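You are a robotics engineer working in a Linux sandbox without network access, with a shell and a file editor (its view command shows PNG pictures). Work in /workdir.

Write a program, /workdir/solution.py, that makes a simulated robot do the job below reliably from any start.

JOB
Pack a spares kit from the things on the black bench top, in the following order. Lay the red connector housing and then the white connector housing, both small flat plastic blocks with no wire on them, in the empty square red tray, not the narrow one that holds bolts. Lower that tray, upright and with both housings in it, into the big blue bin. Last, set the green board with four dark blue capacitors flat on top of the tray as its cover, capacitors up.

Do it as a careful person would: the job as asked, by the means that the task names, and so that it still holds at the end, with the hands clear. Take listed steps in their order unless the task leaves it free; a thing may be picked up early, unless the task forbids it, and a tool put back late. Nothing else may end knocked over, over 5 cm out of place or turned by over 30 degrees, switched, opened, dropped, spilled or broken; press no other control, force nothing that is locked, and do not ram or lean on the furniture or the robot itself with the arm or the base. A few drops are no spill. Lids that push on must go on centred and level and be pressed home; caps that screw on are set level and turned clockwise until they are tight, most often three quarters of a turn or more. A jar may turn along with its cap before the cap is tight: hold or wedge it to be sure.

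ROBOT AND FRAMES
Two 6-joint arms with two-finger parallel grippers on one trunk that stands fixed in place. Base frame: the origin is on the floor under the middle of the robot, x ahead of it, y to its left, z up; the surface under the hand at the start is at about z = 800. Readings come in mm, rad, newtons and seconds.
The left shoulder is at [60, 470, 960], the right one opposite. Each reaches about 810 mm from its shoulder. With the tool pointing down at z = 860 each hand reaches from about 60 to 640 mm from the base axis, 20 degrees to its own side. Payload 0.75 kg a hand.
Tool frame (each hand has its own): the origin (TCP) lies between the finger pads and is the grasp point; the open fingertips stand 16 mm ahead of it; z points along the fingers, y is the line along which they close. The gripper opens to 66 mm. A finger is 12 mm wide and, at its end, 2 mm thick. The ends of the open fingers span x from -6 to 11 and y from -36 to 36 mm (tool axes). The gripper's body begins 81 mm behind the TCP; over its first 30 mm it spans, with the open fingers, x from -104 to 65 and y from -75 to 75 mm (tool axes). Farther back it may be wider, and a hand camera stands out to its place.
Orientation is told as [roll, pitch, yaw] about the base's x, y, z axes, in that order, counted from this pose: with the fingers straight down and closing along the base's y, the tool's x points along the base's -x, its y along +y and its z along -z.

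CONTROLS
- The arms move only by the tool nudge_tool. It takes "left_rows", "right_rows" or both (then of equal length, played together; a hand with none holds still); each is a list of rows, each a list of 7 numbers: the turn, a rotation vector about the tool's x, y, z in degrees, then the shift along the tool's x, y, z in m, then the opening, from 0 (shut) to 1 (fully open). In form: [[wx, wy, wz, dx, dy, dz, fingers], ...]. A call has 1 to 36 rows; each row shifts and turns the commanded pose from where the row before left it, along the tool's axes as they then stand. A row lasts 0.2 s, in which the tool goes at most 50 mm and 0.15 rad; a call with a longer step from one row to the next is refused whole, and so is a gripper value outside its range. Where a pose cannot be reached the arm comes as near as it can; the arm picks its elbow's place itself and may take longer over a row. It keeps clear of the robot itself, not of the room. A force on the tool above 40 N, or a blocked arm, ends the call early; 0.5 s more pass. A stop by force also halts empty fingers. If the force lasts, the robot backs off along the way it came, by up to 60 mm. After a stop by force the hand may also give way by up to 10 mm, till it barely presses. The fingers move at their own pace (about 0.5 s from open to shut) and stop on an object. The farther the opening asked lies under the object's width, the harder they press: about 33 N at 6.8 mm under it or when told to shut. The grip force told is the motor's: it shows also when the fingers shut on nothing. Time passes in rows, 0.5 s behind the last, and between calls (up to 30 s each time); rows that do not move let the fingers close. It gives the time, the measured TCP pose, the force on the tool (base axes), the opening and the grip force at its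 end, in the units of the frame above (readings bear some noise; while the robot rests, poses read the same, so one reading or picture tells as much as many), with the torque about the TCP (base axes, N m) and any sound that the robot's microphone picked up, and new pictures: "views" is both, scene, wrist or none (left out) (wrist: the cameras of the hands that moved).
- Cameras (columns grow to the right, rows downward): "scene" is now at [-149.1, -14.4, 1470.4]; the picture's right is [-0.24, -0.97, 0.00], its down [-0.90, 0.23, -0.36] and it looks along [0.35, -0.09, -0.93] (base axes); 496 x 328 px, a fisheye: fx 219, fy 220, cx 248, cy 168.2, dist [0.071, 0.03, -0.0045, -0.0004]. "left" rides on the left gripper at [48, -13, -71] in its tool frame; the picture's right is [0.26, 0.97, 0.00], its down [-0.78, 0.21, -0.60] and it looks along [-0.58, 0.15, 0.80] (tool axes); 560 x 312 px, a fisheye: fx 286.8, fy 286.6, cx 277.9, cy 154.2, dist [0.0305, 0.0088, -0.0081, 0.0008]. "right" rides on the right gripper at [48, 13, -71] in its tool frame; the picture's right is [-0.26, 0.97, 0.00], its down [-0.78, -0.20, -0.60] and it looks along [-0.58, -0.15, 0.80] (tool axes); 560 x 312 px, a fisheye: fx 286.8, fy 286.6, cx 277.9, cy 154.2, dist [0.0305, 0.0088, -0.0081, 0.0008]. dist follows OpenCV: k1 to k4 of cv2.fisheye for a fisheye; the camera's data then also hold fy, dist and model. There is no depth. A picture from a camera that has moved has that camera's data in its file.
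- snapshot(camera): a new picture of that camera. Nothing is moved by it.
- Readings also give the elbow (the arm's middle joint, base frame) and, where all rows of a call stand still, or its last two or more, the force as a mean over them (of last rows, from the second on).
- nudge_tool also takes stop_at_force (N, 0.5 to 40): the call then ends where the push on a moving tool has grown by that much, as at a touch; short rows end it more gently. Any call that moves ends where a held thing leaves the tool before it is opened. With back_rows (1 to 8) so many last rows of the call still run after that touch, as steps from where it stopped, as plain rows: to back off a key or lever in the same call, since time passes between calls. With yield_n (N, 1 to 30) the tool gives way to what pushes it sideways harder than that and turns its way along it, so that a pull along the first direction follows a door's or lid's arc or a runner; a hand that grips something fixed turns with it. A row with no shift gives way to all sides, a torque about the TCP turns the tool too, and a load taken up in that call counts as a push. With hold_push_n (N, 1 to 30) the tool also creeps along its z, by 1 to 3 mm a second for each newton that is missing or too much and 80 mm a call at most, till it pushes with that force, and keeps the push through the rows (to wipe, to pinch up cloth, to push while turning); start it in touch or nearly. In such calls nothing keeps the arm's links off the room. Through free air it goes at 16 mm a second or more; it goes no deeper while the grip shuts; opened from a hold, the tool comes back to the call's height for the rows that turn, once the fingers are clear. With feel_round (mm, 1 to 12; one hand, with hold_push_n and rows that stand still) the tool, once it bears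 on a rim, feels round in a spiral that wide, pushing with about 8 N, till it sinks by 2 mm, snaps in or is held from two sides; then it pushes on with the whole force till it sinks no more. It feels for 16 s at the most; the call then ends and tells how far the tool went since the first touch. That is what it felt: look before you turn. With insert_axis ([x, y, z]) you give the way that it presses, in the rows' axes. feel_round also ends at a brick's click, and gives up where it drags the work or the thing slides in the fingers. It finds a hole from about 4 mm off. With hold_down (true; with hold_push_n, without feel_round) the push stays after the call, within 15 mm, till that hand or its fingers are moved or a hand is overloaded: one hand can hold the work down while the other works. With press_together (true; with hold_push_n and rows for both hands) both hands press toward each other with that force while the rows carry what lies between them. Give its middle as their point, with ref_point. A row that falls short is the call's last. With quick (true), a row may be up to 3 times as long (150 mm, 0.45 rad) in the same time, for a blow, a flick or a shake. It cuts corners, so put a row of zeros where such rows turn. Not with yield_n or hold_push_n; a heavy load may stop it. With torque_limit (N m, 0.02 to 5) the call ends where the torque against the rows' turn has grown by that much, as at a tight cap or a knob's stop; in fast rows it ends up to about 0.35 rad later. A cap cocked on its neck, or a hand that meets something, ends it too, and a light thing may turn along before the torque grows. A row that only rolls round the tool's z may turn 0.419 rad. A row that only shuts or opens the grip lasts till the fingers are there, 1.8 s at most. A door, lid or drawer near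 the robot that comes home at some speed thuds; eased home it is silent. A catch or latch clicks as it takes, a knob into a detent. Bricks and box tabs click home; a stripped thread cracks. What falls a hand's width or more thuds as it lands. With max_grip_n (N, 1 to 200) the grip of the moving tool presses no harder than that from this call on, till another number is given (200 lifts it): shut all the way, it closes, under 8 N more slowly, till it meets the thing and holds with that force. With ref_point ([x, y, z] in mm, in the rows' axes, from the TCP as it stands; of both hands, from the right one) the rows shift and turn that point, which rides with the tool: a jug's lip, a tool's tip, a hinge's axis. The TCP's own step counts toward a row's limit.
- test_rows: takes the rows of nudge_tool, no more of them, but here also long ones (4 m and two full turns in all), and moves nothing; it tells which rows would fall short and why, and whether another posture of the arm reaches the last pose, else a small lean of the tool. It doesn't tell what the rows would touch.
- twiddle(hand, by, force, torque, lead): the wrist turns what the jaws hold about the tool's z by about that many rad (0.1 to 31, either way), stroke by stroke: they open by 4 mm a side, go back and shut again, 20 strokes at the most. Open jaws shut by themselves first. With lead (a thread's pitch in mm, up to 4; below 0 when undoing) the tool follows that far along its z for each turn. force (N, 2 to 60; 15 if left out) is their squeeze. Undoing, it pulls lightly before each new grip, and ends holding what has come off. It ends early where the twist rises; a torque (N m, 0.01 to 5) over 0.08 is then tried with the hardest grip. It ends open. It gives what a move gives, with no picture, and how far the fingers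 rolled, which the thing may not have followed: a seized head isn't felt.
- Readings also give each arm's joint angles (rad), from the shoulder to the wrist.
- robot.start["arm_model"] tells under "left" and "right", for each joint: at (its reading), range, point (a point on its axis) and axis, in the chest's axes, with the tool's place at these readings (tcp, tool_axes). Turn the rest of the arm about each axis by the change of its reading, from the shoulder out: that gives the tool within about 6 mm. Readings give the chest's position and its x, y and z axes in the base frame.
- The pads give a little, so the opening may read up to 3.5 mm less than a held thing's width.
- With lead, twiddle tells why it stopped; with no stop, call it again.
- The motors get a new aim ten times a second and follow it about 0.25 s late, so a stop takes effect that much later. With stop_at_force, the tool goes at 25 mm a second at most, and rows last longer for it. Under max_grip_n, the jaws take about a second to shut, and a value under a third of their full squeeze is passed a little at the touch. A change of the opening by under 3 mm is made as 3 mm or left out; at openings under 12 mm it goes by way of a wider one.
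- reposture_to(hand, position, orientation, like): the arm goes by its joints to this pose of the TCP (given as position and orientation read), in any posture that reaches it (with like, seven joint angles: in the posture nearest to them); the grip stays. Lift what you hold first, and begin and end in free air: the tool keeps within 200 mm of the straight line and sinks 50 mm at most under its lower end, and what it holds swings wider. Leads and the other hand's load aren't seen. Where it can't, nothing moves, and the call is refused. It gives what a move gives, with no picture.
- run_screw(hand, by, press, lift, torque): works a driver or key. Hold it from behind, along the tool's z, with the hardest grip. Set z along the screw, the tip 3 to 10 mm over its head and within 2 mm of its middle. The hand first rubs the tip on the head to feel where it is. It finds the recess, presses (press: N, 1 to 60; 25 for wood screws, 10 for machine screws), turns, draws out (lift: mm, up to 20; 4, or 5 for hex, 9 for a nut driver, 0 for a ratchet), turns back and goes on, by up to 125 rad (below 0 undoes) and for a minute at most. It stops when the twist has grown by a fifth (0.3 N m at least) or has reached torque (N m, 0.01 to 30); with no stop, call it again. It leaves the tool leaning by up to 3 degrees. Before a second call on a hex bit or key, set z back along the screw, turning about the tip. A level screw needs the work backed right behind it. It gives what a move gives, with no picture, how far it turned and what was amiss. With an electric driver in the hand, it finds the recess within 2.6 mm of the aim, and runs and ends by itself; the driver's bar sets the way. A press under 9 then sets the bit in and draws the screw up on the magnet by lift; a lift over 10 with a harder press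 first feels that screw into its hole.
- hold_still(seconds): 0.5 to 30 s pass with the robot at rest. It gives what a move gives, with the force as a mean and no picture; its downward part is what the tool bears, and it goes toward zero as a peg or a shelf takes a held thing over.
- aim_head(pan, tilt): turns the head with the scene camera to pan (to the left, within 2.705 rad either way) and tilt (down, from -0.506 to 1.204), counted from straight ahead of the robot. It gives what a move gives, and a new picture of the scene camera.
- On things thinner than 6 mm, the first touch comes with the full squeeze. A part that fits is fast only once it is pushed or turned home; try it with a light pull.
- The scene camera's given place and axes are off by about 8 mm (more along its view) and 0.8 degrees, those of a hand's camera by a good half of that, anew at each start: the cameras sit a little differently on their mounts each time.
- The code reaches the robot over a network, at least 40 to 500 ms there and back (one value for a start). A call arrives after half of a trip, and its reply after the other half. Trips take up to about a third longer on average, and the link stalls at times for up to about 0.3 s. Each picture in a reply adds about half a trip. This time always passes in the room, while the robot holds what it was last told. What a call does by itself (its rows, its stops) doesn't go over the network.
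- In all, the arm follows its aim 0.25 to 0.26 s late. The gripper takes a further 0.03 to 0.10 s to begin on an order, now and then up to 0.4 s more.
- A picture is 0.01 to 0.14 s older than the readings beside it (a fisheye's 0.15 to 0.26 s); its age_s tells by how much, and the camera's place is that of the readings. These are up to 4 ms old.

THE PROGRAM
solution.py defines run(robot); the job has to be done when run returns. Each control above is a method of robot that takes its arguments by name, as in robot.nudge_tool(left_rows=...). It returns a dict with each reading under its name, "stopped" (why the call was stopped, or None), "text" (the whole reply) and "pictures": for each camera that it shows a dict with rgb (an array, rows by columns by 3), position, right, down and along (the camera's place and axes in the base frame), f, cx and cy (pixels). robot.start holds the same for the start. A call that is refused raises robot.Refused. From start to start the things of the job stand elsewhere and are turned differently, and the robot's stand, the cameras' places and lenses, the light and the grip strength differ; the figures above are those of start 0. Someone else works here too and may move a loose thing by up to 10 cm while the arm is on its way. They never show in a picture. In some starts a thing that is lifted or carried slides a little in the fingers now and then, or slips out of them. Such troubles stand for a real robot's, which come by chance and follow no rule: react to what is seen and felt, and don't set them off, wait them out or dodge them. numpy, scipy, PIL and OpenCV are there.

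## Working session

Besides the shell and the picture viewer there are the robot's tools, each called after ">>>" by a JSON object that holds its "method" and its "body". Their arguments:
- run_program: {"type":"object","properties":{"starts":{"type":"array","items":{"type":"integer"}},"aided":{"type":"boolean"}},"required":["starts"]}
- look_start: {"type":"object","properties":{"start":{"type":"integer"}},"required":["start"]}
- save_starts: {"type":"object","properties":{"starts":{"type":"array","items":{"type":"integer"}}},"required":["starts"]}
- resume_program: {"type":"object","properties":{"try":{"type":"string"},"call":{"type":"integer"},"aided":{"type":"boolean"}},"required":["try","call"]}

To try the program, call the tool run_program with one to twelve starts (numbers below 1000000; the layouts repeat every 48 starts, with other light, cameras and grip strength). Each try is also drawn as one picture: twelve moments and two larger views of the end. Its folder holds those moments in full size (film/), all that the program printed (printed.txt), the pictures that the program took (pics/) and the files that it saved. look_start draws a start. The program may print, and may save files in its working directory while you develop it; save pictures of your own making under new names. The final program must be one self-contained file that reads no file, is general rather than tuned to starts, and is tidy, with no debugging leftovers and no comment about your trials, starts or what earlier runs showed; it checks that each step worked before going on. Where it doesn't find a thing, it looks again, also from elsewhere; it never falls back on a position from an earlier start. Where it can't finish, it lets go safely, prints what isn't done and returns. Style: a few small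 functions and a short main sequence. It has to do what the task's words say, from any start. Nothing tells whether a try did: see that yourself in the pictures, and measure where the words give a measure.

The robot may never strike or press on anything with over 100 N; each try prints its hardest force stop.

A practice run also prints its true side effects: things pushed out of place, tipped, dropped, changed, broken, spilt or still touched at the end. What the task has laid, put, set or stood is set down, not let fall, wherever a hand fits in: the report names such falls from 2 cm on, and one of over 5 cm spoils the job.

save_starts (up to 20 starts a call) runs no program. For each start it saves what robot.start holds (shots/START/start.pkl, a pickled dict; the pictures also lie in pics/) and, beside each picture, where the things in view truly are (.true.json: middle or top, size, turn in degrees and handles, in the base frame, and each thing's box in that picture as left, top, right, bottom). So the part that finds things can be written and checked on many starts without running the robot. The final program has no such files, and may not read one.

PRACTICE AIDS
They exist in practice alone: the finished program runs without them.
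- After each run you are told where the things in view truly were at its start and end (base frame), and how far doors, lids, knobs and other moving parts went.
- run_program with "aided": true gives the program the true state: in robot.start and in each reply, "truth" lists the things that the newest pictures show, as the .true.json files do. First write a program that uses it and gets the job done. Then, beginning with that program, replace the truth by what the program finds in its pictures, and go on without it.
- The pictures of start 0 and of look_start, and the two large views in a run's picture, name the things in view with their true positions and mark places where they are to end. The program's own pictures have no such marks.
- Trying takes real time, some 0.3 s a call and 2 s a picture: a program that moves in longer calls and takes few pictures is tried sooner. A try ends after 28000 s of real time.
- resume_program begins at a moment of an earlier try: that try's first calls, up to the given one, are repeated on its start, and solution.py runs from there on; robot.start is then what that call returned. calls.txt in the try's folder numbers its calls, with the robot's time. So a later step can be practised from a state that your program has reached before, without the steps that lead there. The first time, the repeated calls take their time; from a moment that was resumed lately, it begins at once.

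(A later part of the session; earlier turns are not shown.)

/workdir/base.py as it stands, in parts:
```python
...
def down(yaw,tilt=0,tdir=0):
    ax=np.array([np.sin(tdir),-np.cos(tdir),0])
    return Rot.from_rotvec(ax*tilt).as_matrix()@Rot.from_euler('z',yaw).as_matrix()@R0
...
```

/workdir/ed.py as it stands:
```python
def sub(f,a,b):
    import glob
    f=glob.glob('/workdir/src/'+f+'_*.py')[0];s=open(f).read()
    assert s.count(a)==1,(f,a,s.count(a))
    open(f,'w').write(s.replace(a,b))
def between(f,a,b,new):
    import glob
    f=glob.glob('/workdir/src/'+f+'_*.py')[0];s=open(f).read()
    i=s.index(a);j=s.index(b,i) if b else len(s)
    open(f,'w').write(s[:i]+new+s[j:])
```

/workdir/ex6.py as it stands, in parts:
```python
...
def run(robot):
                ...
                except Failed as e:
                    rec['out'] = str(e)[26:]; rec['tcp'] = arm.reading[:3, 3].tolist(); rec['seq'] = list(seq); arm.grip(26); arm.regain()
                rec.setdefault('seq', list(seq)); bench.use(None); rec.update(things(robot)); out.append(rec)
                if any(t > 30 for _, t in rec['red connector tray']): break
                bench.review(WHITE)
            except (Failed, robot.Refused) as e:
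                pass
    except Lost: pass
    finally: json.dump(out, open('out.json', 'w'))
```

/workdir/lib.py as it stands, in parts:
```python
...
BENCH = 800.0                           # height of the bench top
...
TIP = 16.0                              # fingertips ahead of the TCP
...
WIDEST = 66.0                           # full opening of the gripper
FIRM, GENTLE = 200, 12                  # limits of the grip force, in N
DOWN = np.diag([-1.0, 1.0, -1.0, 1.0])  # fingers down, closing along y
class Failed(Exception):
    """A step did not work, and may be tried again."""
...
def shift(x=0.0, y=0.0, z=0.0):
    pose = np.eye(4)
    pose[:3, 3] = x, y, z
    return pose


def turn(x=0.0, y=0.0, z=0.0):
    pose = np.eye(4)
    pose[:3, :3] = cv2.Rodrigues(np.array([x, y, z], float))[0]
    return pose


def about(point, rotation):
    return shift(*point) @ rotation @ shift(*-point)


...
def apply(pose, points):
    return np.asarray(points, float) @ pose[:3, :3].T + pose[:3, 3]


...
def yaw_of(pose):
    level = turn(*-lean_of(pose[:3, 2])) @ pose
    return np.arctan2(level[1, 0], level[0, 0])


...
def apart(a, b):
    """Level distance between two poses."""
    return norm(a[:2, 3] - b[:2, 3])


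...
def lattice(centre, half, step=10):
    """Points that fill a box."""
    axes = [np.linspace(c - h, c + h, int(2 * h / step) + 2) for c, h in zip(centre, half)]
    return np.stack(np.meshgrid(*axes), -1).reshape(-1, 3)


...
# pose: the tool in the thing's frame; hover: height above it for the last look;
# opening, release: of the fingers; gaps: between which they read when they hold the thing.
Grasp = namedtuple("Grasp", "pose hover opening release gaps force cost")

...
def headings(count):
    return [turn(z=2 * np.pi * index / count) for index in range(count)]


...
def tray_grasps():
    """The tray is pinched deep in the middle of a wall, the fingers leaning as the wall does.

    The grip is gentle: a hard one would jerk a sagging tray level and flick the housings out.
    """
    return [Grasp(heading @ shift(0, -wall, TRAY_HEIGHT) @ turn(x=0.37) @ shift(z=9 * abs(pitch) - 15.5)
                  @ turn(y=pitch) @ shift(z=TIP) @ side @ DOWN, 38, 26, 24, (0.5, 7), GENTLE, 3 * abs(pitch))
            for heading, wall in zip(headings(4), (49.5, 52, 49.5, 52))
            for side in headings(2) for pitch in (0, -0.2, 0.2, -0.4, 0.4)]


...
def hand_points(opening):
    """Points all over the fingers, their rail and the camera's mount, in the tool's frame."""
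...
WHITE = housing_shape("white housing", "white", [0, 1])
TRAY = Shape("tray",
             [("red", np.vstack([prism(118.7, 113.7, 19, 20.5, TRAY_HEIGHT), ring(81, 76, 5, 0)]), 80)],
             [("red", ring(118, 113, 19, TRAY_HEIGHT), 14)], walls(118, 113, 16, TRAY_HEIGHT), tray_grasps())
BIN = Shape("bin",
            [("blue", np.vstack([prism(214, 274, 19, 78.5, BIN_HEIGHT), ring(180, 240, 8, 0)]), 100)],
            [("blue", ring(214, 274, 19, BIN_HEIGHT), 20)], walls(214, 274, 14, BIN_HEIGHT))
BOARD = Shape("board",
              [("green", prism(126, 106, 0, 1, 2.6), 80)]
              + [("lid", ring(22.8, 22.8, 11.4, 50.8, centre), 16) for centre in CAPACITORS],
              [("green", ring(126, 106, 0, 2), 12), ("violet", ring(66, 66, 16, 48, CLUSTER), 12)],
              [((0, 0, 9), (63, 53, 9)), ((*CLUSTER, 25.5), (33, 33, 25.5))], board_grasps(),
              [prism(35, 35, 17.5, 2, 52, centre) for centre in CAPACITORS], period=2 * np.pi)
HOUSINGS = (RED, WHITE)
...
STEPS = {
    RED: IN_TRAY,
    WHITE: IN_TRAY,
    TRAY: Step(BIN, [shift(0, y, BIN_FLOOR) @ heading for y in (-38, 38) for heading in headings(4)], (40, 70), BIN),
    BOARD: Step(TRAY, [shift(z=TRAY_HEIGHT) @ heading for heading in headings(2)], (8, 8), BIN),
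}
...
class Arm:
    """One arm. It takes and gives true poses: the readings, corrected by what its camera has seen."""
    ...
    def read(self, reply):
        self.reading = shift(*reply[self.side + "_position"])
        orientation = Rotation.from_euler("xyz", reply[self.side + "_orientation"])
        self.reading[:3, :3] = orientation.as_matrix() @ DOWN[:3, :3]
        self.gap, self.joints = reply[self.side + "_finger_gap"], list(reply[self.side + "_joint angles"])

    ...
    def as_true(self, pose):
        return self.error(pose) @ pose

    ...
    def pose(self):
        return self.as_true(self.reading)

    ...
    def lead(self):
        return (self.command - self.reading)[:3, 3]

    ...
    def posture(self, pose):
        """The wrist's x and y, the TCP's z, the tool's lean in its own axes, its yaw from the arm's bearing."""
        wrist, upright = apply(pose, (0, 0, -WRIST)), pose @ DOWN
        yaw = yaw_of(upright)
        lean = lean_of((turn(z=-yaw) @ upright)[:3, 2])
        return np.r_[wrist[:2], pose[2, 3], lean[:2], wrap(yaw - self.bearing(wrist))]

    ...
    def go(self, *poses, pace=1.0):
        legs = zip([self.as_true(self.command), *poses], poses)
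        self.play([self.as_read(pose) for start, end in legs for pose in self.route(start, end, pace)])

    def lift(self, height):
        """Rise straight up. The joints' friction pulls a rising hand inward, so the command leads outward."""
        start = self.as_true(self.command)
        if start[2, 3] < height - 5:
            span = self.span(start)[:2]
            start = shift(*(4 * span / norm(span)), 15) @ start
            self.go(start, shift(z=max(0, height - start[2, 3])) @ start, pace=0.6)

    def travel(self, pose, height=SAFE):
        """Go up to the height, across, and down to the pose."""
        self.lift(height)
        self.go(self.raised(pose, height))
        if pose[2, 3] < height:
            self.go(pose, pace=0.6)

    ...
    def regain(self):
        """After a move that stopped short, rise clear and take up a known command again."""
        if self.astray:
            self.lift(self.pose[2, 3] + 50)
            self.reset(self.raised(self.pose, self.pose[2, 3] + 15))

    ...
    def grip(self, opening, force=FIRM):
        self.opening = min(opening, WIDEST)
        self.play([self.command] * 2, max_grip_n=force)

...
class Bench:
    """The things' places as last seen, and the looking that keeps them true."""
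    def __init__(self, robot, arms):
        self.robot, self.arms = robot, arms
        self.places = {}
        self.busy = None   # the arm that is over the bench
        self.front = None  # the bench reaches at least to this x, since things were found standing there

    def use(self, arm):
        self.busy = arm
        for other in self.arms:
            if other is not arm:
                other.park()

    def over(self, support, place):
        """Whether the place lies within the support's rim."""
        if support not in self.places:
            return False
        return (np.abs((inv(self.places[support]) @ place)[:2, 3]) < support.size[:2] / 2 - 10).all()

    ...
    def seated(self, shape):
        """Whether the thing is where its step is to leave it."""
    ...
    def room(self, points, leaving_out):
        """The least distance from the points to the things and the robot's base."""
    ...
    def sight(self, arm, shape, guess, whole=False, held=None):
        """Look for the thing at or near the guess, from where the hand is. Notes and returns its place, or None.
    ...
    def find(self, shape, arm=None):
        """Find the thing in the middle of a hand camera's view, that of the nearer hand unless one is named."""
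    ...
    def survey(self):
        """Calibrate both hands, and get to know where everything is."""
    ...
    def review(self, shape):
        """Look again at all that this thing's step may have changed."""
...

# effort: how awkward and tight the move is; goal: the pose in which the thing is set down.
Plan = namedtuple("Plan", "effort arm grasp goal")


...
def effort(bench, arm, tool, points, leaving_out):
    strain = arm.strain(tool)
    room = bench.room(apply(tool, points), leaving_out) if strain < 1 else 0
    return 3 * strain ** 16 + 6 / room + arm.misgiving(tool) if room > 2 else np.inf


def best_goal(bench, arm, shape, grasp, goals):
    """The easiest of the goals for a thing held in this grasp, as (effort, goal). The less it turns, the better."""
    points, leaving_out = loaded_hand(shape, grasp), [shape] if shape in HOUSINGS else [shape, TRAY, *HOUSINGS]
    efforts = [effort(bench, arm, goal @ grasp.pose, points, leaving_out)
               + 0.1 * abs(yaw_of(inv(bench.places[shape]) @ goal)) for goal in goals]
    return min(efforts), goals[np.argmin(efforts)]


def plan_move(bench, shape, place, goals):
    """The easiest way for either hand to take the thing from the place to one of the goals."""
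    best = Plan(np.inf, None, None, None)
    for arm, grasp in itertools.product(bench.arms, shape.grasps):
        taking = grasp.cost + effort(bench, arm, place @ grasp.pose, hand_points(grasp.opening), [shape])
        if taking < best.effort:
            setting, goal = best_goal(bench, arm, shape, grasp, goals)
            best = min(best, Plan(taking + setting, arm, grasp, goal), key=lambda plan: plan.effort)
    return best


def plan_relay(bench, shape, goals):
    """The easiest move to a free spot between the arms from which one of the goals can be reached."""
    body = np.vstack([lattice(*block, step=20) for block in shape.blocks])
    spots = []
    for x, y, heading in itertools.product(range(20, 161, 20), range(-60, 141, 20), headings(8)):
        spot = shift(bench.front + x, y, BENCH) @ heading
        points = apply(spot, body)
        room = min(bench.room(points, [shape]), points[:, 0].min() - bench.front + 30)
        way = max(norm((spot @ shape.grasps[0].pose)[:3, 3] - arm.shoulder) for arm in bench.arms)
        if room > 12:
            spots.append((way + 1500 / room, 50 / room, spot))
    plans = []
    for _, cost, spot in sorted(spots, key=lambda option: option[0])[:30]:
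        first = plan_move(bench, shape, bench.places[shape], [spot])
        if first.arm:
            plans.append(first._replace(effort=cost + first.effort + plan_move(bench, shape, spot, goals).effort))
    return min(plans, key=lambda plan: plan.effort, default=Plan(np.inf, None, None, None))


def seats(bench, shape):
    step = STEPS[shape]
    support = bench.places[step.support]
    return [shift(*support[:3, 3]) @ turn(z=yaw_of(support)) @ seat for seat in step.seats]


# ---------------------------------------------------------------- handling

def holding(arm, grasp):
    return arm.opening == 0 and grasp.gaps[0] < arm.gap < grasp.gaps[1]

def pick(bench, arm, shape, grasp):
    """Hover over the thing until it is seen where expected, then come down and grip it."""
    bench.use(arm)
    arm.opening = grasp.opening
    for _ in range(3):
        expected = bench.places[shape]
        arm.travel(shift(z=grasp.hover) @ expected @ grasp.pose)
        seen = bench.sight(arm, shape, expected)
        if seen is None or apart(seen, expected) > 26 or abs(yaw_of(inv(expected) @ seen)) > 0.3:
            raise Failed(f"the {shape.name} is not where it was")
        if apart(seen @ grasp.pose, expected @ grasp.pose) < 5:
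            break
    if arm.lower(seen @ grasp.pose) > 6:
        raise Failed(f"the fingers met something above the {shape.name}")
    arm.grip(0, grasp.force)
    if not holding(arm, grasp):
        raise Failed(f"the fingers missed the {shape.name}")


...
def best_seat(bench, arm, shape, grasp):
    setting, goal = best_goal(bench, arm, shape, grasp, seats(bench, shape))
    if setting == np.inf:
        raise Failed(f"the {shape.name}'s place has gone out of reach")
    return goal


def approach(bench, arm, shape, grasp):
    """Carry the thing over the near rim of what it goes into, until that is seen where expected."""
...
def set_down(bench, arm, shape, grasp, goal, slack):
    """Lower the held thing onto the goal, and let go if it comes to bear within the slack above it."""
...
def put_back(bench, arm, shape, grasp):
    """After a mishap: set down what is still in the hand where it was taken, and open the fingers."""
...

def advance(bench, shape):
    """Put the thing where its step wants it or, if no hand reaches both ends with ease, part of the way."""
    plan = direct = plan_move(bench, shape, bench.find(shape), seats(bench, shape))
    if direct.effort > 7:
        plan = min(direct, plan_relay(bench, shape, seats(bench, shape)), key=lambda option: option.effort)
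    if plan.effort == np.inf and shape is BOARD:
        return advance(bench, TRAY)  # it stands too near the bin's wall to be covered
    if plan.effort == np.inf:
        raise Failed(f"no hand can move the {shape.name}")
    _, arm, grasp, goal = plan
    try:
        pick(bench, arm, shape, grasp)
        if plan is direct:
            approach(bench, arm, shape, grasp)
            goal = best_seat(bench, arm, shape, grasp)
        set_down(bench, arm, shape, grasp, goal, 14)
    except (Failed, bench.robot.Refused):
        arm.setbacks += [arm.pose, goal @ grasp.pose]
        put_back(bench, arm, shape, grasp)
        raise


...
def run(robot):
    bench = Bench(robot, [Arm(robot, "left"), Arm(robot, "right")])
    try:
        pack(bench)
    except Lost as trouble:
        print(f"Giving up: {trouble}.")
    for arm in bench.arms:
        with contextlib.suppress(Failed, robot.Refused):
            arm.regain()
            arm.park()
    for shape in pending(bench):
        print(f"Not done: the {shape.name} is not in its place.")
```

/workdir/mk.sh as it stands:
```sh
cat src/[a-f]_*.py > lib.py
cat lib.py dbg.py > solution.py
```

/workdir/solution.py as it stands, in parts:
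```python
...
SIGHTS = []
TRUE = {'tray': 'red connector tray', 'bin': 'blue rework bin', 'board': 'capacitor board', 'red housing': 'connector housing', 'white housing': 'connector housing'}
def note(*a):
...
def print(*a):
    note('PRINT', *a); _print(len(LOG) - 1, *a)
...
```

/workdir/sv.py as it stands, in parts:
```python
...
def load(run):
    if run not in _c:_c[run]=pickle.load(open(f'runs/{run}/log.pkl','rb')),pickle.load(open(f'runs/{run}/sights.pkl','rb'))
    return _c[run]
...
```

```bash
cd /workdir && cp -r src src_c5 && cat > e1.py <<'E'
from ed import *
sub('a','FIRM, GENTLE = 200, 12 ','FIRM, GENTLE = 200, 6  ')
sub('b','''# opening, release: of the fingers; gaps: between which they read when they hold the thing.
Grasp = namedtuple("Grasp", "pose hover opening release gaps force cost")''','''# opening, release: of the fingers; gaps: between which they read when they hold the thing;
# creep: the last of the way in, for which there is room only with the fingers half shut.
Grasp = namedtuple("Grasp", "pose hover opening release gaps force cost creep", defaults=[0])''')
sub('b','''shift(z=9 * abs(pitch) - 15.5)
                  @ turn(y=pitch) @ shift(z=TIP) @ side @ DOWN, 38, 26, 24, (0.5, 7), GENTLE, 3 * abs(pitch))''','''shift(z=9 * abs(pitch) - 20.5)
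                  @ turn(y=pitch) @ shift(z=TIP) @ side @ DOWN, 43, 26, 24, (0.5, 7), GENTLE, 3 * abs(pitch), 5)''')
sub('f','''    if arm.lower(seen @ grasp.pose) > 6:
        raise Failed(f"the fingers met something above the {shape.name}")
''','''    if arm.lower(seen @ grasp.pose @ shift(z=-grasp.creep)) > 6:
        raise Failed(f"the fingers met something above the {shape.name}")
    if grasp.creep:
        arm.grip(grasp.opening / 2)
        arm.lower(seen @ grasp.pose)
''')
E
PYTHONPATH=. python3 e1.py && sh mk.sh && cat > ex7.py <<'E'

import os, json
FORCES = %s
def tr(r, n): return [t for t in r.get('truth', []) if t['name'] == n and 'centre' in t]
def things(robot):
    r = robot.aim_head(pan=0.0, tilt=0.9)
    return {n: [(t['centre'], t['tilt'], t['yaw']) for t in tr(r, n)] for n in ('red connector tray', 'connector housing')}
def run(robot):
    rng = np.random.default_rng(int.from_bytes(os.urandom(4), 'big')); out = []
    bench = Bench(robot, [Arm(robot, "left"), Arm(robot, "right")])
    play = Arm.play; seq = []; low = []
    def logged(s, *a, **k):
        r = play(s, *a, **k)
        T = tr(r, 'red connector tray')
        if T: seq.append((round(T[0]['centre'][2] - s.pose[2, 3], 1), T[0]['tilt'], s.gap, round(s.pose[2, 3]), r[s.side + '_force'][2]))
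        return r
    Arm.play = logged
    lower = Arm.lower
    def lowered(s, p):
        a = lower(s, p); low.append((round(a, 1), round(s.lead[2], 1))); return a
    Arm.lower = lowered
    try:
        bench.survey(); home = bench.places[TRAY]; home = shift(min(home[0, 3], 400), np.clip(home[1, 3], -20, 60), BENCH) @ turn(z=yaw_of(home))
        if bench.room(apply(home, lattice((0, 0, 11), (60, 60, 11))), [TRAY, *HOUSINGS]) < 10: home = shift(*bench.places[TRAY][:3, 3]) @ turn(z=yaw_of(home))
        for _ in range(34):
            if len(out) >= 22: break
            try:
                for arm in bench.arms: arm.regain()
                todo = [h for h in HOUSINGS if not bench.seated(h)]
                if todo:
                    try: advance(bench, todo[0])
                    finally: bench.review(WHITE)
                    continue
                before = things(robot)
                plan = plan_move(bench, TRAY, bench.find(TRAY), [home @ h for h in headings(8)])
                if not plan.arm: break
                force = float(rng.choice(FORCES)); arm = plan.arm; grasp = plan.grasp._replace(force=force); low.clear()
                pick(bench, arm, TRAY, grasp); del seq[:-1]; rec = dict(force=force, out=None, before=before)
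                tip = inv(bench.places[TRAY]) @ shift(*apply(arm.pose, (0, 0, 6))); k = int(np.abs(tip[:2, 3]).argmax())
                rec['r'] = [round(abs((inv(bench.places[TRAY]) @ shift(*h[0]))[k, 3] - tip[k, 3])) for h in before['connector housing']]
                try:
                    h = BENCH + 124 + grasp.pose[2, 3]; arm.lift(h); p = arm.as_true(arm.command)
                    arm.go(shift(-90, 0.1 * arm.shoulder[1]) @ about(p[:3, 3], turn(z=0.3)) @ p, pace=0.3)
                    set_down(bench, arm, TRAY, grasp, plan.goal, 14)
                except Failed as e:
                    rec['out'] = str(e)[26:]; rec['tcp'] = arm.reading[:3, 3].tolist(); rec['seq'] = list(seq); arm.grip(26); arm.regain()
                rec.setdefault('seq', list(seq)); rec['low'] = list(low); bench.use(None); rec.update(things(robot)); out.append(rec)
                if any(t[1] > 30 for t in rec['red connector tray']): break
                H = rec['connector housing']; T = rec['red connector tray']
                if rec['out'] or len(H) < 2 or not T or max(norm(np.subtract(h[0], T[0][0])) for h in H) > 40: bench.review(WHITE)
            except (Failed, robot.Refused) as e:
                print(e)
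    except Lost: pass
    finally: json.dump(out, open('out.json', 'w'))
E
python3 - <<'E'
open('/workdir/solution.py','w').write(open('/workdir/lib.py').read()+open('/workdir/ex7.py').read()%'[6]')
E
cat > an19.py <<'E'
import glob,json,sys,numpy as np
def loc(T,H):
    c,_,y=T[0]; y=np.radians(y); R=np.array([[np.cos(y),np.sin(y)],[-np.sin(y),np.cos(y)]])
    return [R@np.subtract(h[0][:2],c[:2]) for h in H]
n=0
for d in sorted(sum([glob.glob('runs/'+p+'*') for p in sys.argv[1:]],[])):
    try: O=json.load(open(d+'/out.json'))
    except Exception: print(d,'none'); continue
    print(d[5:],len(O),'dz0 %.1f'%np.mean([r['seq'][0][0] for r in O] or [0]),end=': '); n+=len(O)
    for k,r in enumerate(O):
        t=r['red connector tray']; H=r['connector housing']; s=r['seq']
        dist=[round(float(np.hypot(h[0][0]-t[0][0][0],h[0][1]-t[0][0][1]))) for h in H] if t else []
        b=r['before']; mv=[]
        if t and b['red connector tray'] and b['connector housing']:
            B=[np.linalg.norm(x) for x in loc(b['red connector tray'],b['connector housing'])]
            mv=[round(abs(a-c)) for a,c in zip(B,dist)]
        if r['out'] or len(dist)<2 or max(dist)>45 or max(mv or [0])>4 or min(x[0]-s[0][0] for x in s[:4])<-6.5:
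            print('#%d %dN r%s [%s]%s%s%s;'%(k,r['force'],r['r'],' '.join('%d/%d'%(x[0]-s[0][0],x[1]) for x in s[1:4]),dist,' OUT' if r['out'] else '',' FLIP' if t and t[0][1]>30 else ' SIDE' if any(40<h[1]<140 for h in H) else ''),end=' ')
    print()
print(n)
E
```

```text
(no output)
```

>>> {"method": "run_program", "body": {"starts": [11,22], "aided": true}}

```text
start 11: the program ran to its end; ended at 1421 s after 719 calls; force stops 0; side effects: none; picture: runs/025_start11/film.png
truly, at the start (base frame, mm): connector housing middle [277.0, 137.0, 804.0], turned 0.0 degrees; red connector tray top [466.0, 97.0, 803.0], turned 115.0 degrees; connector housing middle [248.0, 102.0, 804.0], turned -114.0 degrees; red connector tray middle [466.0, 97.0, 811.0], turned 115.0 degrees; blue rework bin middle [419.0, -182.0, 840.0], turned 82.0 degrees; capacitor board middle [340.0, 279.0, 825.0], turned 53.0 degrees; brass nut middle [540.0, 280.0, 807.0], turned -80.0 degrees; hex bolt middle [545.0, 295.0, 808.0], turned -109.0 degrees; hex bolt middle [560.0, 275.0, 808.0], turned -74.0 degrees; red bolt tray middle [569.0, 288.0, 811.0], turned -91.0 degrees; brass nut middle [569.0, 303.0, 807.0], turned 172.0 degrees; hex bolt middle [580.0, 296.0, 808.0], turned 155.0 degrees; hex bolt middle [595.0, 285.0, 808.0], turned 149.0 degrees; sleeved lead connector middle [612.0, 139.0, 803.0], turned 162.0 degrees
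truly, at the end (base frame, mm): connector housing middle [420.0, 39.0, 811.0], turned -14.0 degrees; red connector tray top [410.0, 72.0, 803.0], turned -21.0 degrees; connector housing middle [400.0, 87.0, 808.0], turned -163.0 degrees; red connector tray middle [410.0, 72.0, 811.0], turned -21.0 degrees; blue rework bin middle [419.0, -182.0, 840.0], turned 82.0 degrees; capacitor board middle [340.0, 279.0, 825.0], turned 53.0 degrees; first spare panel lamp wire connector middle [260.0, -638.0, 1009.0], turned -117.0 degrees; first spare panel lamp twisted wires middle [257.0, -672.0, 1002.0]; first spare panel arc force wire connector middle [277.0, -685.0, 1054.0], turned -136.0 degrees; first spare panel arc force twisted wires middle [265.0, -700.0, 1018.0]; first spare panel current twisted wires middle [231.0, -716.0, 1015.0]; bare chassis fan rotor middle [434.0, -676.0, 923.0], turned to -0.0 degrees (shut 0.0, open 360.0); front panel middle [230.0, -712.0, 905.0], turned -90.0 degrees; first spare panel meter twisted wires middle [290.0, -760.0, 1044.0]; red bolt tray middle [569.0, 288.0, 811.0], turned -91.0 degrees; bare chassis middle [428.0, -810.0, 910.0], turned -90.0 degrees
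truly, parts that move: left pallet stop turns from 0 (shut) to 175 (open) degrees: -0 at the start, -0 to -0 on the way, -0 at the end; driver bit slides from 0 (shut) to 3 (open) mm: 0 at the start, 0 to 0 on the way, 0 at the end; current knob turns from -135 (shut) to 135 (open) degrees: 0 at the start, 0 to 0 on the way, 0 at the end; right pallet stop turns from 0 (shut) to 175 (open) degrees: -0 at the start, -0 to -0 on the way, -0 at the end; bare chassis fan rotor turns from 0 (shut) to 360 (open) degrees: -0 at the start, -0 to -0 on the way, -0 at the end; bare chassis breaker toggle turns from -25 (shut) to 25 (open) degrees: -25 at the start, -25 to -25 on the way, -25 at the end

start 22: the program ran to its end; ended at 1216 s after 775 calls; force stops 0; side effects: none; picture: runs/025_start22/film.png
truly, at the start (base frame, mm): connector housing middle [333.0, 128.0, 804.0], turned 142.0 degrees; red connector tray top [429.0, 86.0, 803.0], turned -92.0 degrees; connector housing middle [332.0, -2.0, 804.0], turned 134.0 degrees; red connector tray middle [429.0, 86.0, 811.0], turned -92.0 degrees; blue rework bin middle [347.0, -348.0, 840.0], turned 135.0 degrees; capacitor board middle [394.0, 282.0, 825.0], turned -164.0 degrees; brass nut middle [540.0, 280.0, 807.0], turned -80.0 degrees; hex bolt middle [545.0, 295.0, 808.0], turned -109.0 degrees; hex bolt middle [560.0, 275.0, 808.0], turned -74.0 degrees; red bolt tray middle [569.0, 288.0, 811.0], turned -91.0 degrees; brass nut middle [569.0, 303.0, 807.0], turned 172.0 degrees; hex bolt middle [580.0, 296.0, 808.0], turned 155.0 degrees; hex bolt middle [595.0, 285.0, 808.0], turned 149.0 degrees; driver bit middle [694.0, -114.0, 818.0], slid to 0.0 (shut 0.0, open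 3.0)
truly, at the end (base frame, mm): connector housing middle [426.0, 44.0, 808.0], turned 110.0 degrees; red connector tray top [399.0, 61.0, 803.0], turned -93.0 degrees; connector housing middle [392.0, 54.0, 808.0], turned 70.0 degrees; red connector tray middle [399.0, 61.0, 811.0], turned -93.0 degrees; blue rework bin middle [347.0, -348.0, 840.0], turned 135.0 degrees; capacitor board middle [394.0, 282.0, 825.0], turned -164.0 degrees; first spare panel lamp wire connector middle [260.0, -638.0, 1009.0], turned -117.0 degrees; first spare panel lamp twisted wires middle [257.0, -672.0, 1002.0]; first spare panel arc force wire connector middle [277.0, -685.0, 1054.0], turned -136.0 degrees; first spare panel arc force twisted wires middle [265.0, -700.0, 1018.0]; first spare panel current twisted wires middle [231.0, -716.0, 1015.0]; bare chassis fan rotor middle [434.0, -676.0, 923.0], turned to -0.0 degrees (shut 0.0, open 360.0); front panel middle [230.0, -712.0, 905.0], turned -90.0 degrees; first spare panel meter twisted wires middle [290.0, -760.0, 1044.0]; red bolt tray middle [569.0, 288.0, 811.0], turned -91.0 degrees; bare chassis middle [428.0, -810.0, 910.0], turned -90.0 degrees
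truly, parts that move: driver bit slides from 0 (shut) to 3 (open) mm: 0 at the start, 0 to 0 on the way, 0 at the end; bare chassis fan rotor turns from 0 (shut) to 360 (open) degrees: -0 at the start, -0 to -0 on the way, -0 at the end; bare chassis breaker toggle turns from -25 (shut) to 25 (open) degrees: -25 at the start, -25 to -25 on the way, -25 at the end; left pallet stop turns from 0 (shut) to 175 (open) degrees: -0 at the start, -0 to -0 on the way, -0 at the end; breaker toggle turns from -25 (shut) to 25 (open) degrees: -25 at the start, -25 to -25 on the way, -25 at the end; fan rotor turns from 0 (shut) to 360 (open) degrees: -0 at the start, -0 to -0 on the way, -0 at the end
```

```bash
cd /workdir && python3 an19.py 025; python3 - <<'E'
import json,glob
for d in glob.glob('/workdir/runs/025*'):
    O=json.load(open(d+'/out.json'))
    print(d,[r['low'] for r in O[:6]]); print(O[0]['seq']); print(open(d+'/printed.txt').read()[:600])
E
```

```text
025_start11 22 dz0 -8.0: #1 6N r[53, 54] [][22, 25] OUT; #10 6N r[69, 66] [][30, 33] OUT; #14 6N r[76, 60] [][33, 23] OUT SIDE; #15 6N r[22, 59] [-1/3 -8/1 -5/1][35, 20] SIDE; #16 6N r[19, 54] [-8/1 -11/1 -12/2][34, 19] SIDE; #18 6N r[13, 54] [-1/3 -6/2 -6/1][34, 19] SIDE; #19 6N r[16, 55] [-7/3 -9/3 -7/1][35, 18] SIDE; 
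025_start22 22 dz0 -8.2: #0 6N r[55, 53] [][27, 25] OUT; #1 6N r[39, 55] [-26/15 -28/16 -26/15][35, 38]; #3 6N r[70, 75] [-7/3 -7/2 -6/0][34, 37]; #16 6N r[70, 74] [][33, 11] OUT; 
44
/workdir/runs/025_start11 [[[0.9, 1.4], [0.3, 0.4], [4.0, 3.9]], [[0.6, -0.1], [0.2, 0.8]], [[-0.1, 2.0], [0.4, 2.3], [2.8, 4.0]], [[-0.4, 1.8], [-0.2, 3.0], [3.1, 3.9]], [[0.2, 1.7], [0.6, 1.9], [3.3, 3.8]], [[0.5, 1.3], [0.5, 1.5], [3.3, 3.8]]]
[[-8.9, 0, 2.5, 820, 8.1], [-10.3, 3, 2.5, 910, -9.3], [-8.9, 2, 2.5, 924, -4.1], [-11.6, 2, 2.5, 868, -3.9], [-10.6, 0, 2.5, 845, 4.6], [-11.0, 0, 2.5, 833, 4.6], [-10.2, 0, 2.5, 822, 4.2], [-10.0, 0, 2.5, 821, 9.6], [-9.9, 0, 2.5, 821, 14.0], [-10.0, 0, 2.5, 821, 0.6], [-11.9, 0, 22.8, 823, 3.4], [-115.1, 0, 23.5, 926, -8.8]]

/workdir/runs/025_start22 [[[-0.3, 1.9], [0.5, 2.1]], [[0.6, 2.8], [1.0, 3.5], [3.3, 4.2]], [[0.1, 2.2], [0.4, 3.6], [2.1, 3.8]], [[0.8, 2.5], [0.4, 3.5], [2.7, 3.5]], [[-0.2, 3.1], [1.0, 2.6], [1.8, 3.9]], [[0.4, 2.5], [0.4, 3.6], [2.2, 3.9]]]
[[-7.1, 1, 2.5, 818, 7.0]]
```

```bash
cd /workdir && python3 - <<'E'
import json,glob
for d in ['025_start11','024_start29','024_start65','024_start11','024_start22','024_start48','024_start54']:
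    O=json.load(open('/workdir/runs/'+d+'/out.json'))
    print(d,O[-1]['connector housing'],O[-1]['red connector tray'])
E
ls runs/024_start29; grep -ril "lie flat" runs/024_start29 runs/024_start65 | head
```

```text
025_start11 [[[420.0, 39.0, 811.0], 90, -14.0], [[400.0, 87.0, 808.0], 0, -163.0]] [[[410.0, 72.0, 811.0], 0, -21.0]]
024_start29 [[[604.0, 255.0, 819.0], 90], [[512.0, 235.0, 807.0], 90]] [[[421.0, -13.0, 811.0], 0]]
024_start65 [[[659.0, 151.0, 811.0], 90], [[522.0, -14.0, 807.0], 90]] [[[444.0, 41.0, 811.0], 0]]
024_start11 [[[706.0, 95.0, 807.0], 90], [[587.0, -94.0, 804.0], 0]] [[[449.0, 69.0, 811.0], 0]]
024_start22 [[[687.0, 67.0, 804.0], 0], [[609.0, 20.0, 807.0], 90]] [[[434.0, 68.0, 811.0], 0]]
024_start48 [[[565.0, 3.0, 807.0], 90], [[520.0, 108.0, 807.0], 90]] [[[444.0, -20.0, 811.0], 0]]
024_start54 [[[524.0, -46.0, 807.0], 90], [[441.0, -51.0, 807.0], 90]] [[[447.0, -16.0, 820.0], 10]]
calls.txt
film
film.png
out.json
pics
printed.txt
solution.py
runs/024_start29/solution.py
runs/024_start65/solution.py
```

```bash
cd /workdir && cat > e1.py <<'E'
from ed import *
between('f','def advance(bench, shape):','def run(robot):','''def rehearse(bench, arm, tool):
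    """See the tray from the posture in which the hand will cover it, as the hand's error varies with posture."""
    bench.use(arm)
    arm.travel(tool)
    expected = bench.places[TRAY]
    seen = bench.sight(arm, TRAY, expected)
    if seen is None or apart(seen, expected) > 26:
        raise Failed("the tray is not where it was")
    bench.places[BIN] = shift(*(seen - expected)[:2, 3]) @ bench.places[BIN]


def move(bench, shape, plan, home):
    """Carry out the plan. home: its goal is the thing's seat, not a spot on the way."""
    _, arm, grasp, goal = plan
    try:
        if home and shape is BOARD and not bench.over(BIN, bench.places[BOARD]):
            rehearse(bench, arm, shift(z=grasp.hover) @ goal @ grasp.pose)
        pick(bench, arm, shape, grasp)
        if home:
            approach(bench, arm, shape, grasp)
            goal = best_seat(bench, arm, shape, grasp)
        set_down(bench, arm, shape, grasp, goal, 14)
    except (Failed, bench.robot.Refused):
        arm.setbacks += [arm.pose, goal @ grasp.pose]
        put_back(bench, arm, shape, grasp)
        raise


def advance(bench, shape, aside):
    """Lay the thing in its seat or, if it is to go aside or no hand reaches both ends with ease, on the bench."""
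    plan = direct = plan_move(bench, shape, bench.find(shape), seats(bench, shape))
    if aside or direct.effort > 7:
        relay = plan_relay(bench, shape, seats(bench, shape))
        plan = relay if relay.effort < (np.inf if aside else direct.effort) else direct
    if plan.effort < np.inf:
        move(bench, shape, plan, plan is direct)
    elif not bench.seated(shape):
        if shape is BOARD:
            bench.laid.remove(TRAY)  # it may stand too near the bin's wall to be covered
        raise Failed(f"no hand can move the {shape.name}")
    if plan is direct and shape is pending(bench)[0]:
        bench.laid.append(shape)


# ---------------------------------------------------------------- the job

def pending(bench):
    """The things whose steps are open: from the first that was not set down in its turn or has not stayed."""
    bench.laid = list(itertools.takewhile(bench.seated, bench.laid))
    return list(STEPS)[len(bench.laid):]


def pack(bench):
    """Do the first step that is still open, look at what it did, and so on until none is left."""
    last = None
    for _ in range(20):
        try:
            for arm in bench.arms:
                arm.regain()
            bench.review(last) if last else bench.survey()
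            if not pending(bench):
                return
            last = pending(bench)[0]
            # The tray comes out of the bin again for a housing; a board that lies amiss comes out to bare the tray.
            aside = last is not TRAY and bench.over(BIN, bench.places[BOARD if last is BOARD else TRAY])
            last = TRAY if aside and last in HOUSINGS else last
            advance(bench, last, aside)
        except (Failed, bench.robot.Refused) as trouble:
            print(f"Trying again: {trouble}.")


''')
sub('f','''        print(f"Not done: the {shape.name} is not in its place.")''','''        print(f"Not done: the {shape.name} is not laid in its place.")''')
sub('e','''        self.places = {}
''','''        self.places = {}
        self.laid = []     # the things that the hands have set down in their seats, in order
''')
E
PYTHONPATH=. python3 e1.py && sh mk.sh && python3 -c "import lib"
```

```text
(no output)
```

```bash
cd /workdir && cat > e1.py <<'E'
from ed import *
sub('f','''# effort: how awkward and tight the move is; goal: the pose in which the thing is set down.
Plan = namedtuple("Plan", "effort arm grasp goal")
''','''# effort: how awkward and tight the move is; goal: the pose in which the thing is set down;
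# aside: whether that is a spot on the bench, not the thing's seat.
Plan = namedtuple("Plan", "effort shape arm grasp goal aside", defaults=[None] * 4 + [False])


def easiest(*plans):
    return min(Plan(np.inf), *plans, key=lambda plan: plan.effort) if plans else Plan(np.inf)


def seats(bench, shape):
    step = STEPS[shape]
    support = bench.places[step.support]
    return [shift(*support[:3, 3]) @ turn(z=yaw_of(support)) @ seat for seat in step.seats]
''')
sub('f','''def easiest(*plans):
    return min(Plan(np.inf), *plans, key=lambda plan: plan.effort) if plans else Plan(np.inf)
''','''def easier(plan, other):
    return other if other.effort < plan.effort else plan
''')
between('f','def plan_move(','# ---------------------------------------------------------------- handling','''def plan_move(bench, shape, place, goals):
    """The easiest way for either hand to take the thing from the place to one of the goals."""
    best = Plan(np.inf)
    for arm, grasp in itertools.product(bench.arms, shape.grasps):
        taking = grasp.cost + effort(bench, arm, place @ grasp.pose, hand_points(grasp.opening), [shape])
        if taking < best.effort:
            setting, goal = best_goal(bench, arm, shape, grasp, goals)
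            best = easier(best, Plan(taking + setting, shape, arm, grasp, goal))
    return best


def plan_aside(bench, shape):
    """The easiest move to a free spot between the arms from which the thing's seat can be reached."""
    body = np.vstack([lattice(*block, step=20) for block in shape.blocks])
    spots = []
    for x, y, heading in itertools.product(range(20, 161, 20), range(-60, 141, 20), headings(8)):
        spot = shift(bench.front + x, y, BENCH) @ heading
        points = apply(spot, body)
        room = min(bench.room(points, [shape]), points[:, 0].min() - bench.front + 30)
        way = max(norm((spot @ shape.grasps[0].pose)[:3, 3] - arm.shoulder) for arm in bench.arms)
        if room > 12:
            spots.append((way + 1500 / room, 50 / room, spot))
    best = Plan(np.inf)
    for _, cost, spot in sorted(spots, key=lambda option: option[0])[:30]:
        first = plan_move(bench, shape, bench.places[shape], [spot])
        if cost + first.effort < best.effort:
            second = plan_move(bench, shape, spot, seats(bench, shape))
            best = easier(best, first._replace(effort=cost + first.effort + second.effort, aside=True))
    return best


def plan_step(bench, shape):
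    """The next move toward the thing's seat: all the way, unless no hand reaches both ends with ease.

    After a mishap the bin is first cleared of the board, and of the tray if that lacks a housing.
    """
    for hindrance in (BOARD, TRAY)[:1 + (shape in HOUSINGS)]:
        if bench.over(BIN, bench.places[hindrance]) and (plan := plan_aside(bench, hindrance)).arm:
            return plan
    plan = plan_move(bench, shape, bench.find(shape), seats(bench, shape))
    return plan if plan.effort < 7 else easier(plan, plan_aside(bench, shape))


''')
between('f','def move(bench, shape, plan, home):','def run(robot):','''def move(bench, plan):
    _, shape, arm, grasp, goal, aside = plan
    try:
        if shape is BOARD and not bench.over(BIN, bench.places[BOARD]) and not aside:
            rehearse(bench, arm, shift(z=grasp.hover) @ goal @ grasp.pose)
        pick(bench, arm, shape, grasp)
        if not aside:
            approach(bench, arm, shape, grasp)
            goal = best_seat(bench, arm, shape, grasp)
        set_down(bench, arm, shape, grasp, goal, 14)
    except (Failed, bench.robot.Refused):
        arm.setbacks += [arm.pose, goal @ grasp.pose]
        put_back(bench, arm, shape, grasp)
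        raise
    if not aside:
        bench.laid.append(shape)


# ---------------------------------------------------------------- the job

def pending(bench):
    """The things whose steps are open: from the first that was not set down in its turn or has not stayed."""
    bench.laid = list(itertools.takewhile(bench.seated, bench.laid))
    return list(STEPS)[len(bench.laid):]


def pack(bench):
    """Do the first step that is still open, look at what it did, and so on until none is left."""
    moved = None
    for _ in range(20):
        try:
            for arm in bench.arms:
                arm.regain()
            bench.review(moved) if moved else bench.survey()
            if not pending(bench):
                return
            shape = pending(bench)[0]
            plan = plan_step(bench, shape)
            moved = plan.shape or shape
            if plan.arm:
                move(bench, plan)
            elif bench.seated(shape):
                bench.laid.append(shape)  # it has fallen into place, out of the fingers' reach
            elif shape is BOARD:
                bench.laid.remove(TRAY)   # it may stand too near the bin's wall to be covered
            else:
                raise Failed(f"no hand can move the {shape.name}")
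        except (Failed, bench.robot.Refused) as trouble:
            print(f"Trying again: {trouble}.")


''')
E
PYTHONPATH=. python3 e1.py && sh mk.sh && python3 -c "import lib" && grep -n "plan_relay\|advance" *.py | cut -c1-100 | head -20
```

```text
ex6.py:26:                    try: advance(bench, todo[0])
ex7.py:31:                    try: advance(bench, todo[0])
t_plan.py:21:        if rel:p=plan_relay(b,sh,seats(b,sh))
t_plan2.py:21:        if d.effort>5: r=plan_relay(b,sh,seats(b,sh)); p=min(d,r,key=lambda p:p.effort
```

```bash
cd /workdir && sed -i 's/try: advance(bench, todo\[0\])/try: move(bench, plan_step(bench, todo[0]))/' ex7.py && sed -i 's/plan_relay(b,sh,seats(b,sh))/plan_aside(b,sh)/' t_plan2.py && sh mk.sh
```

```text
(no output)
```

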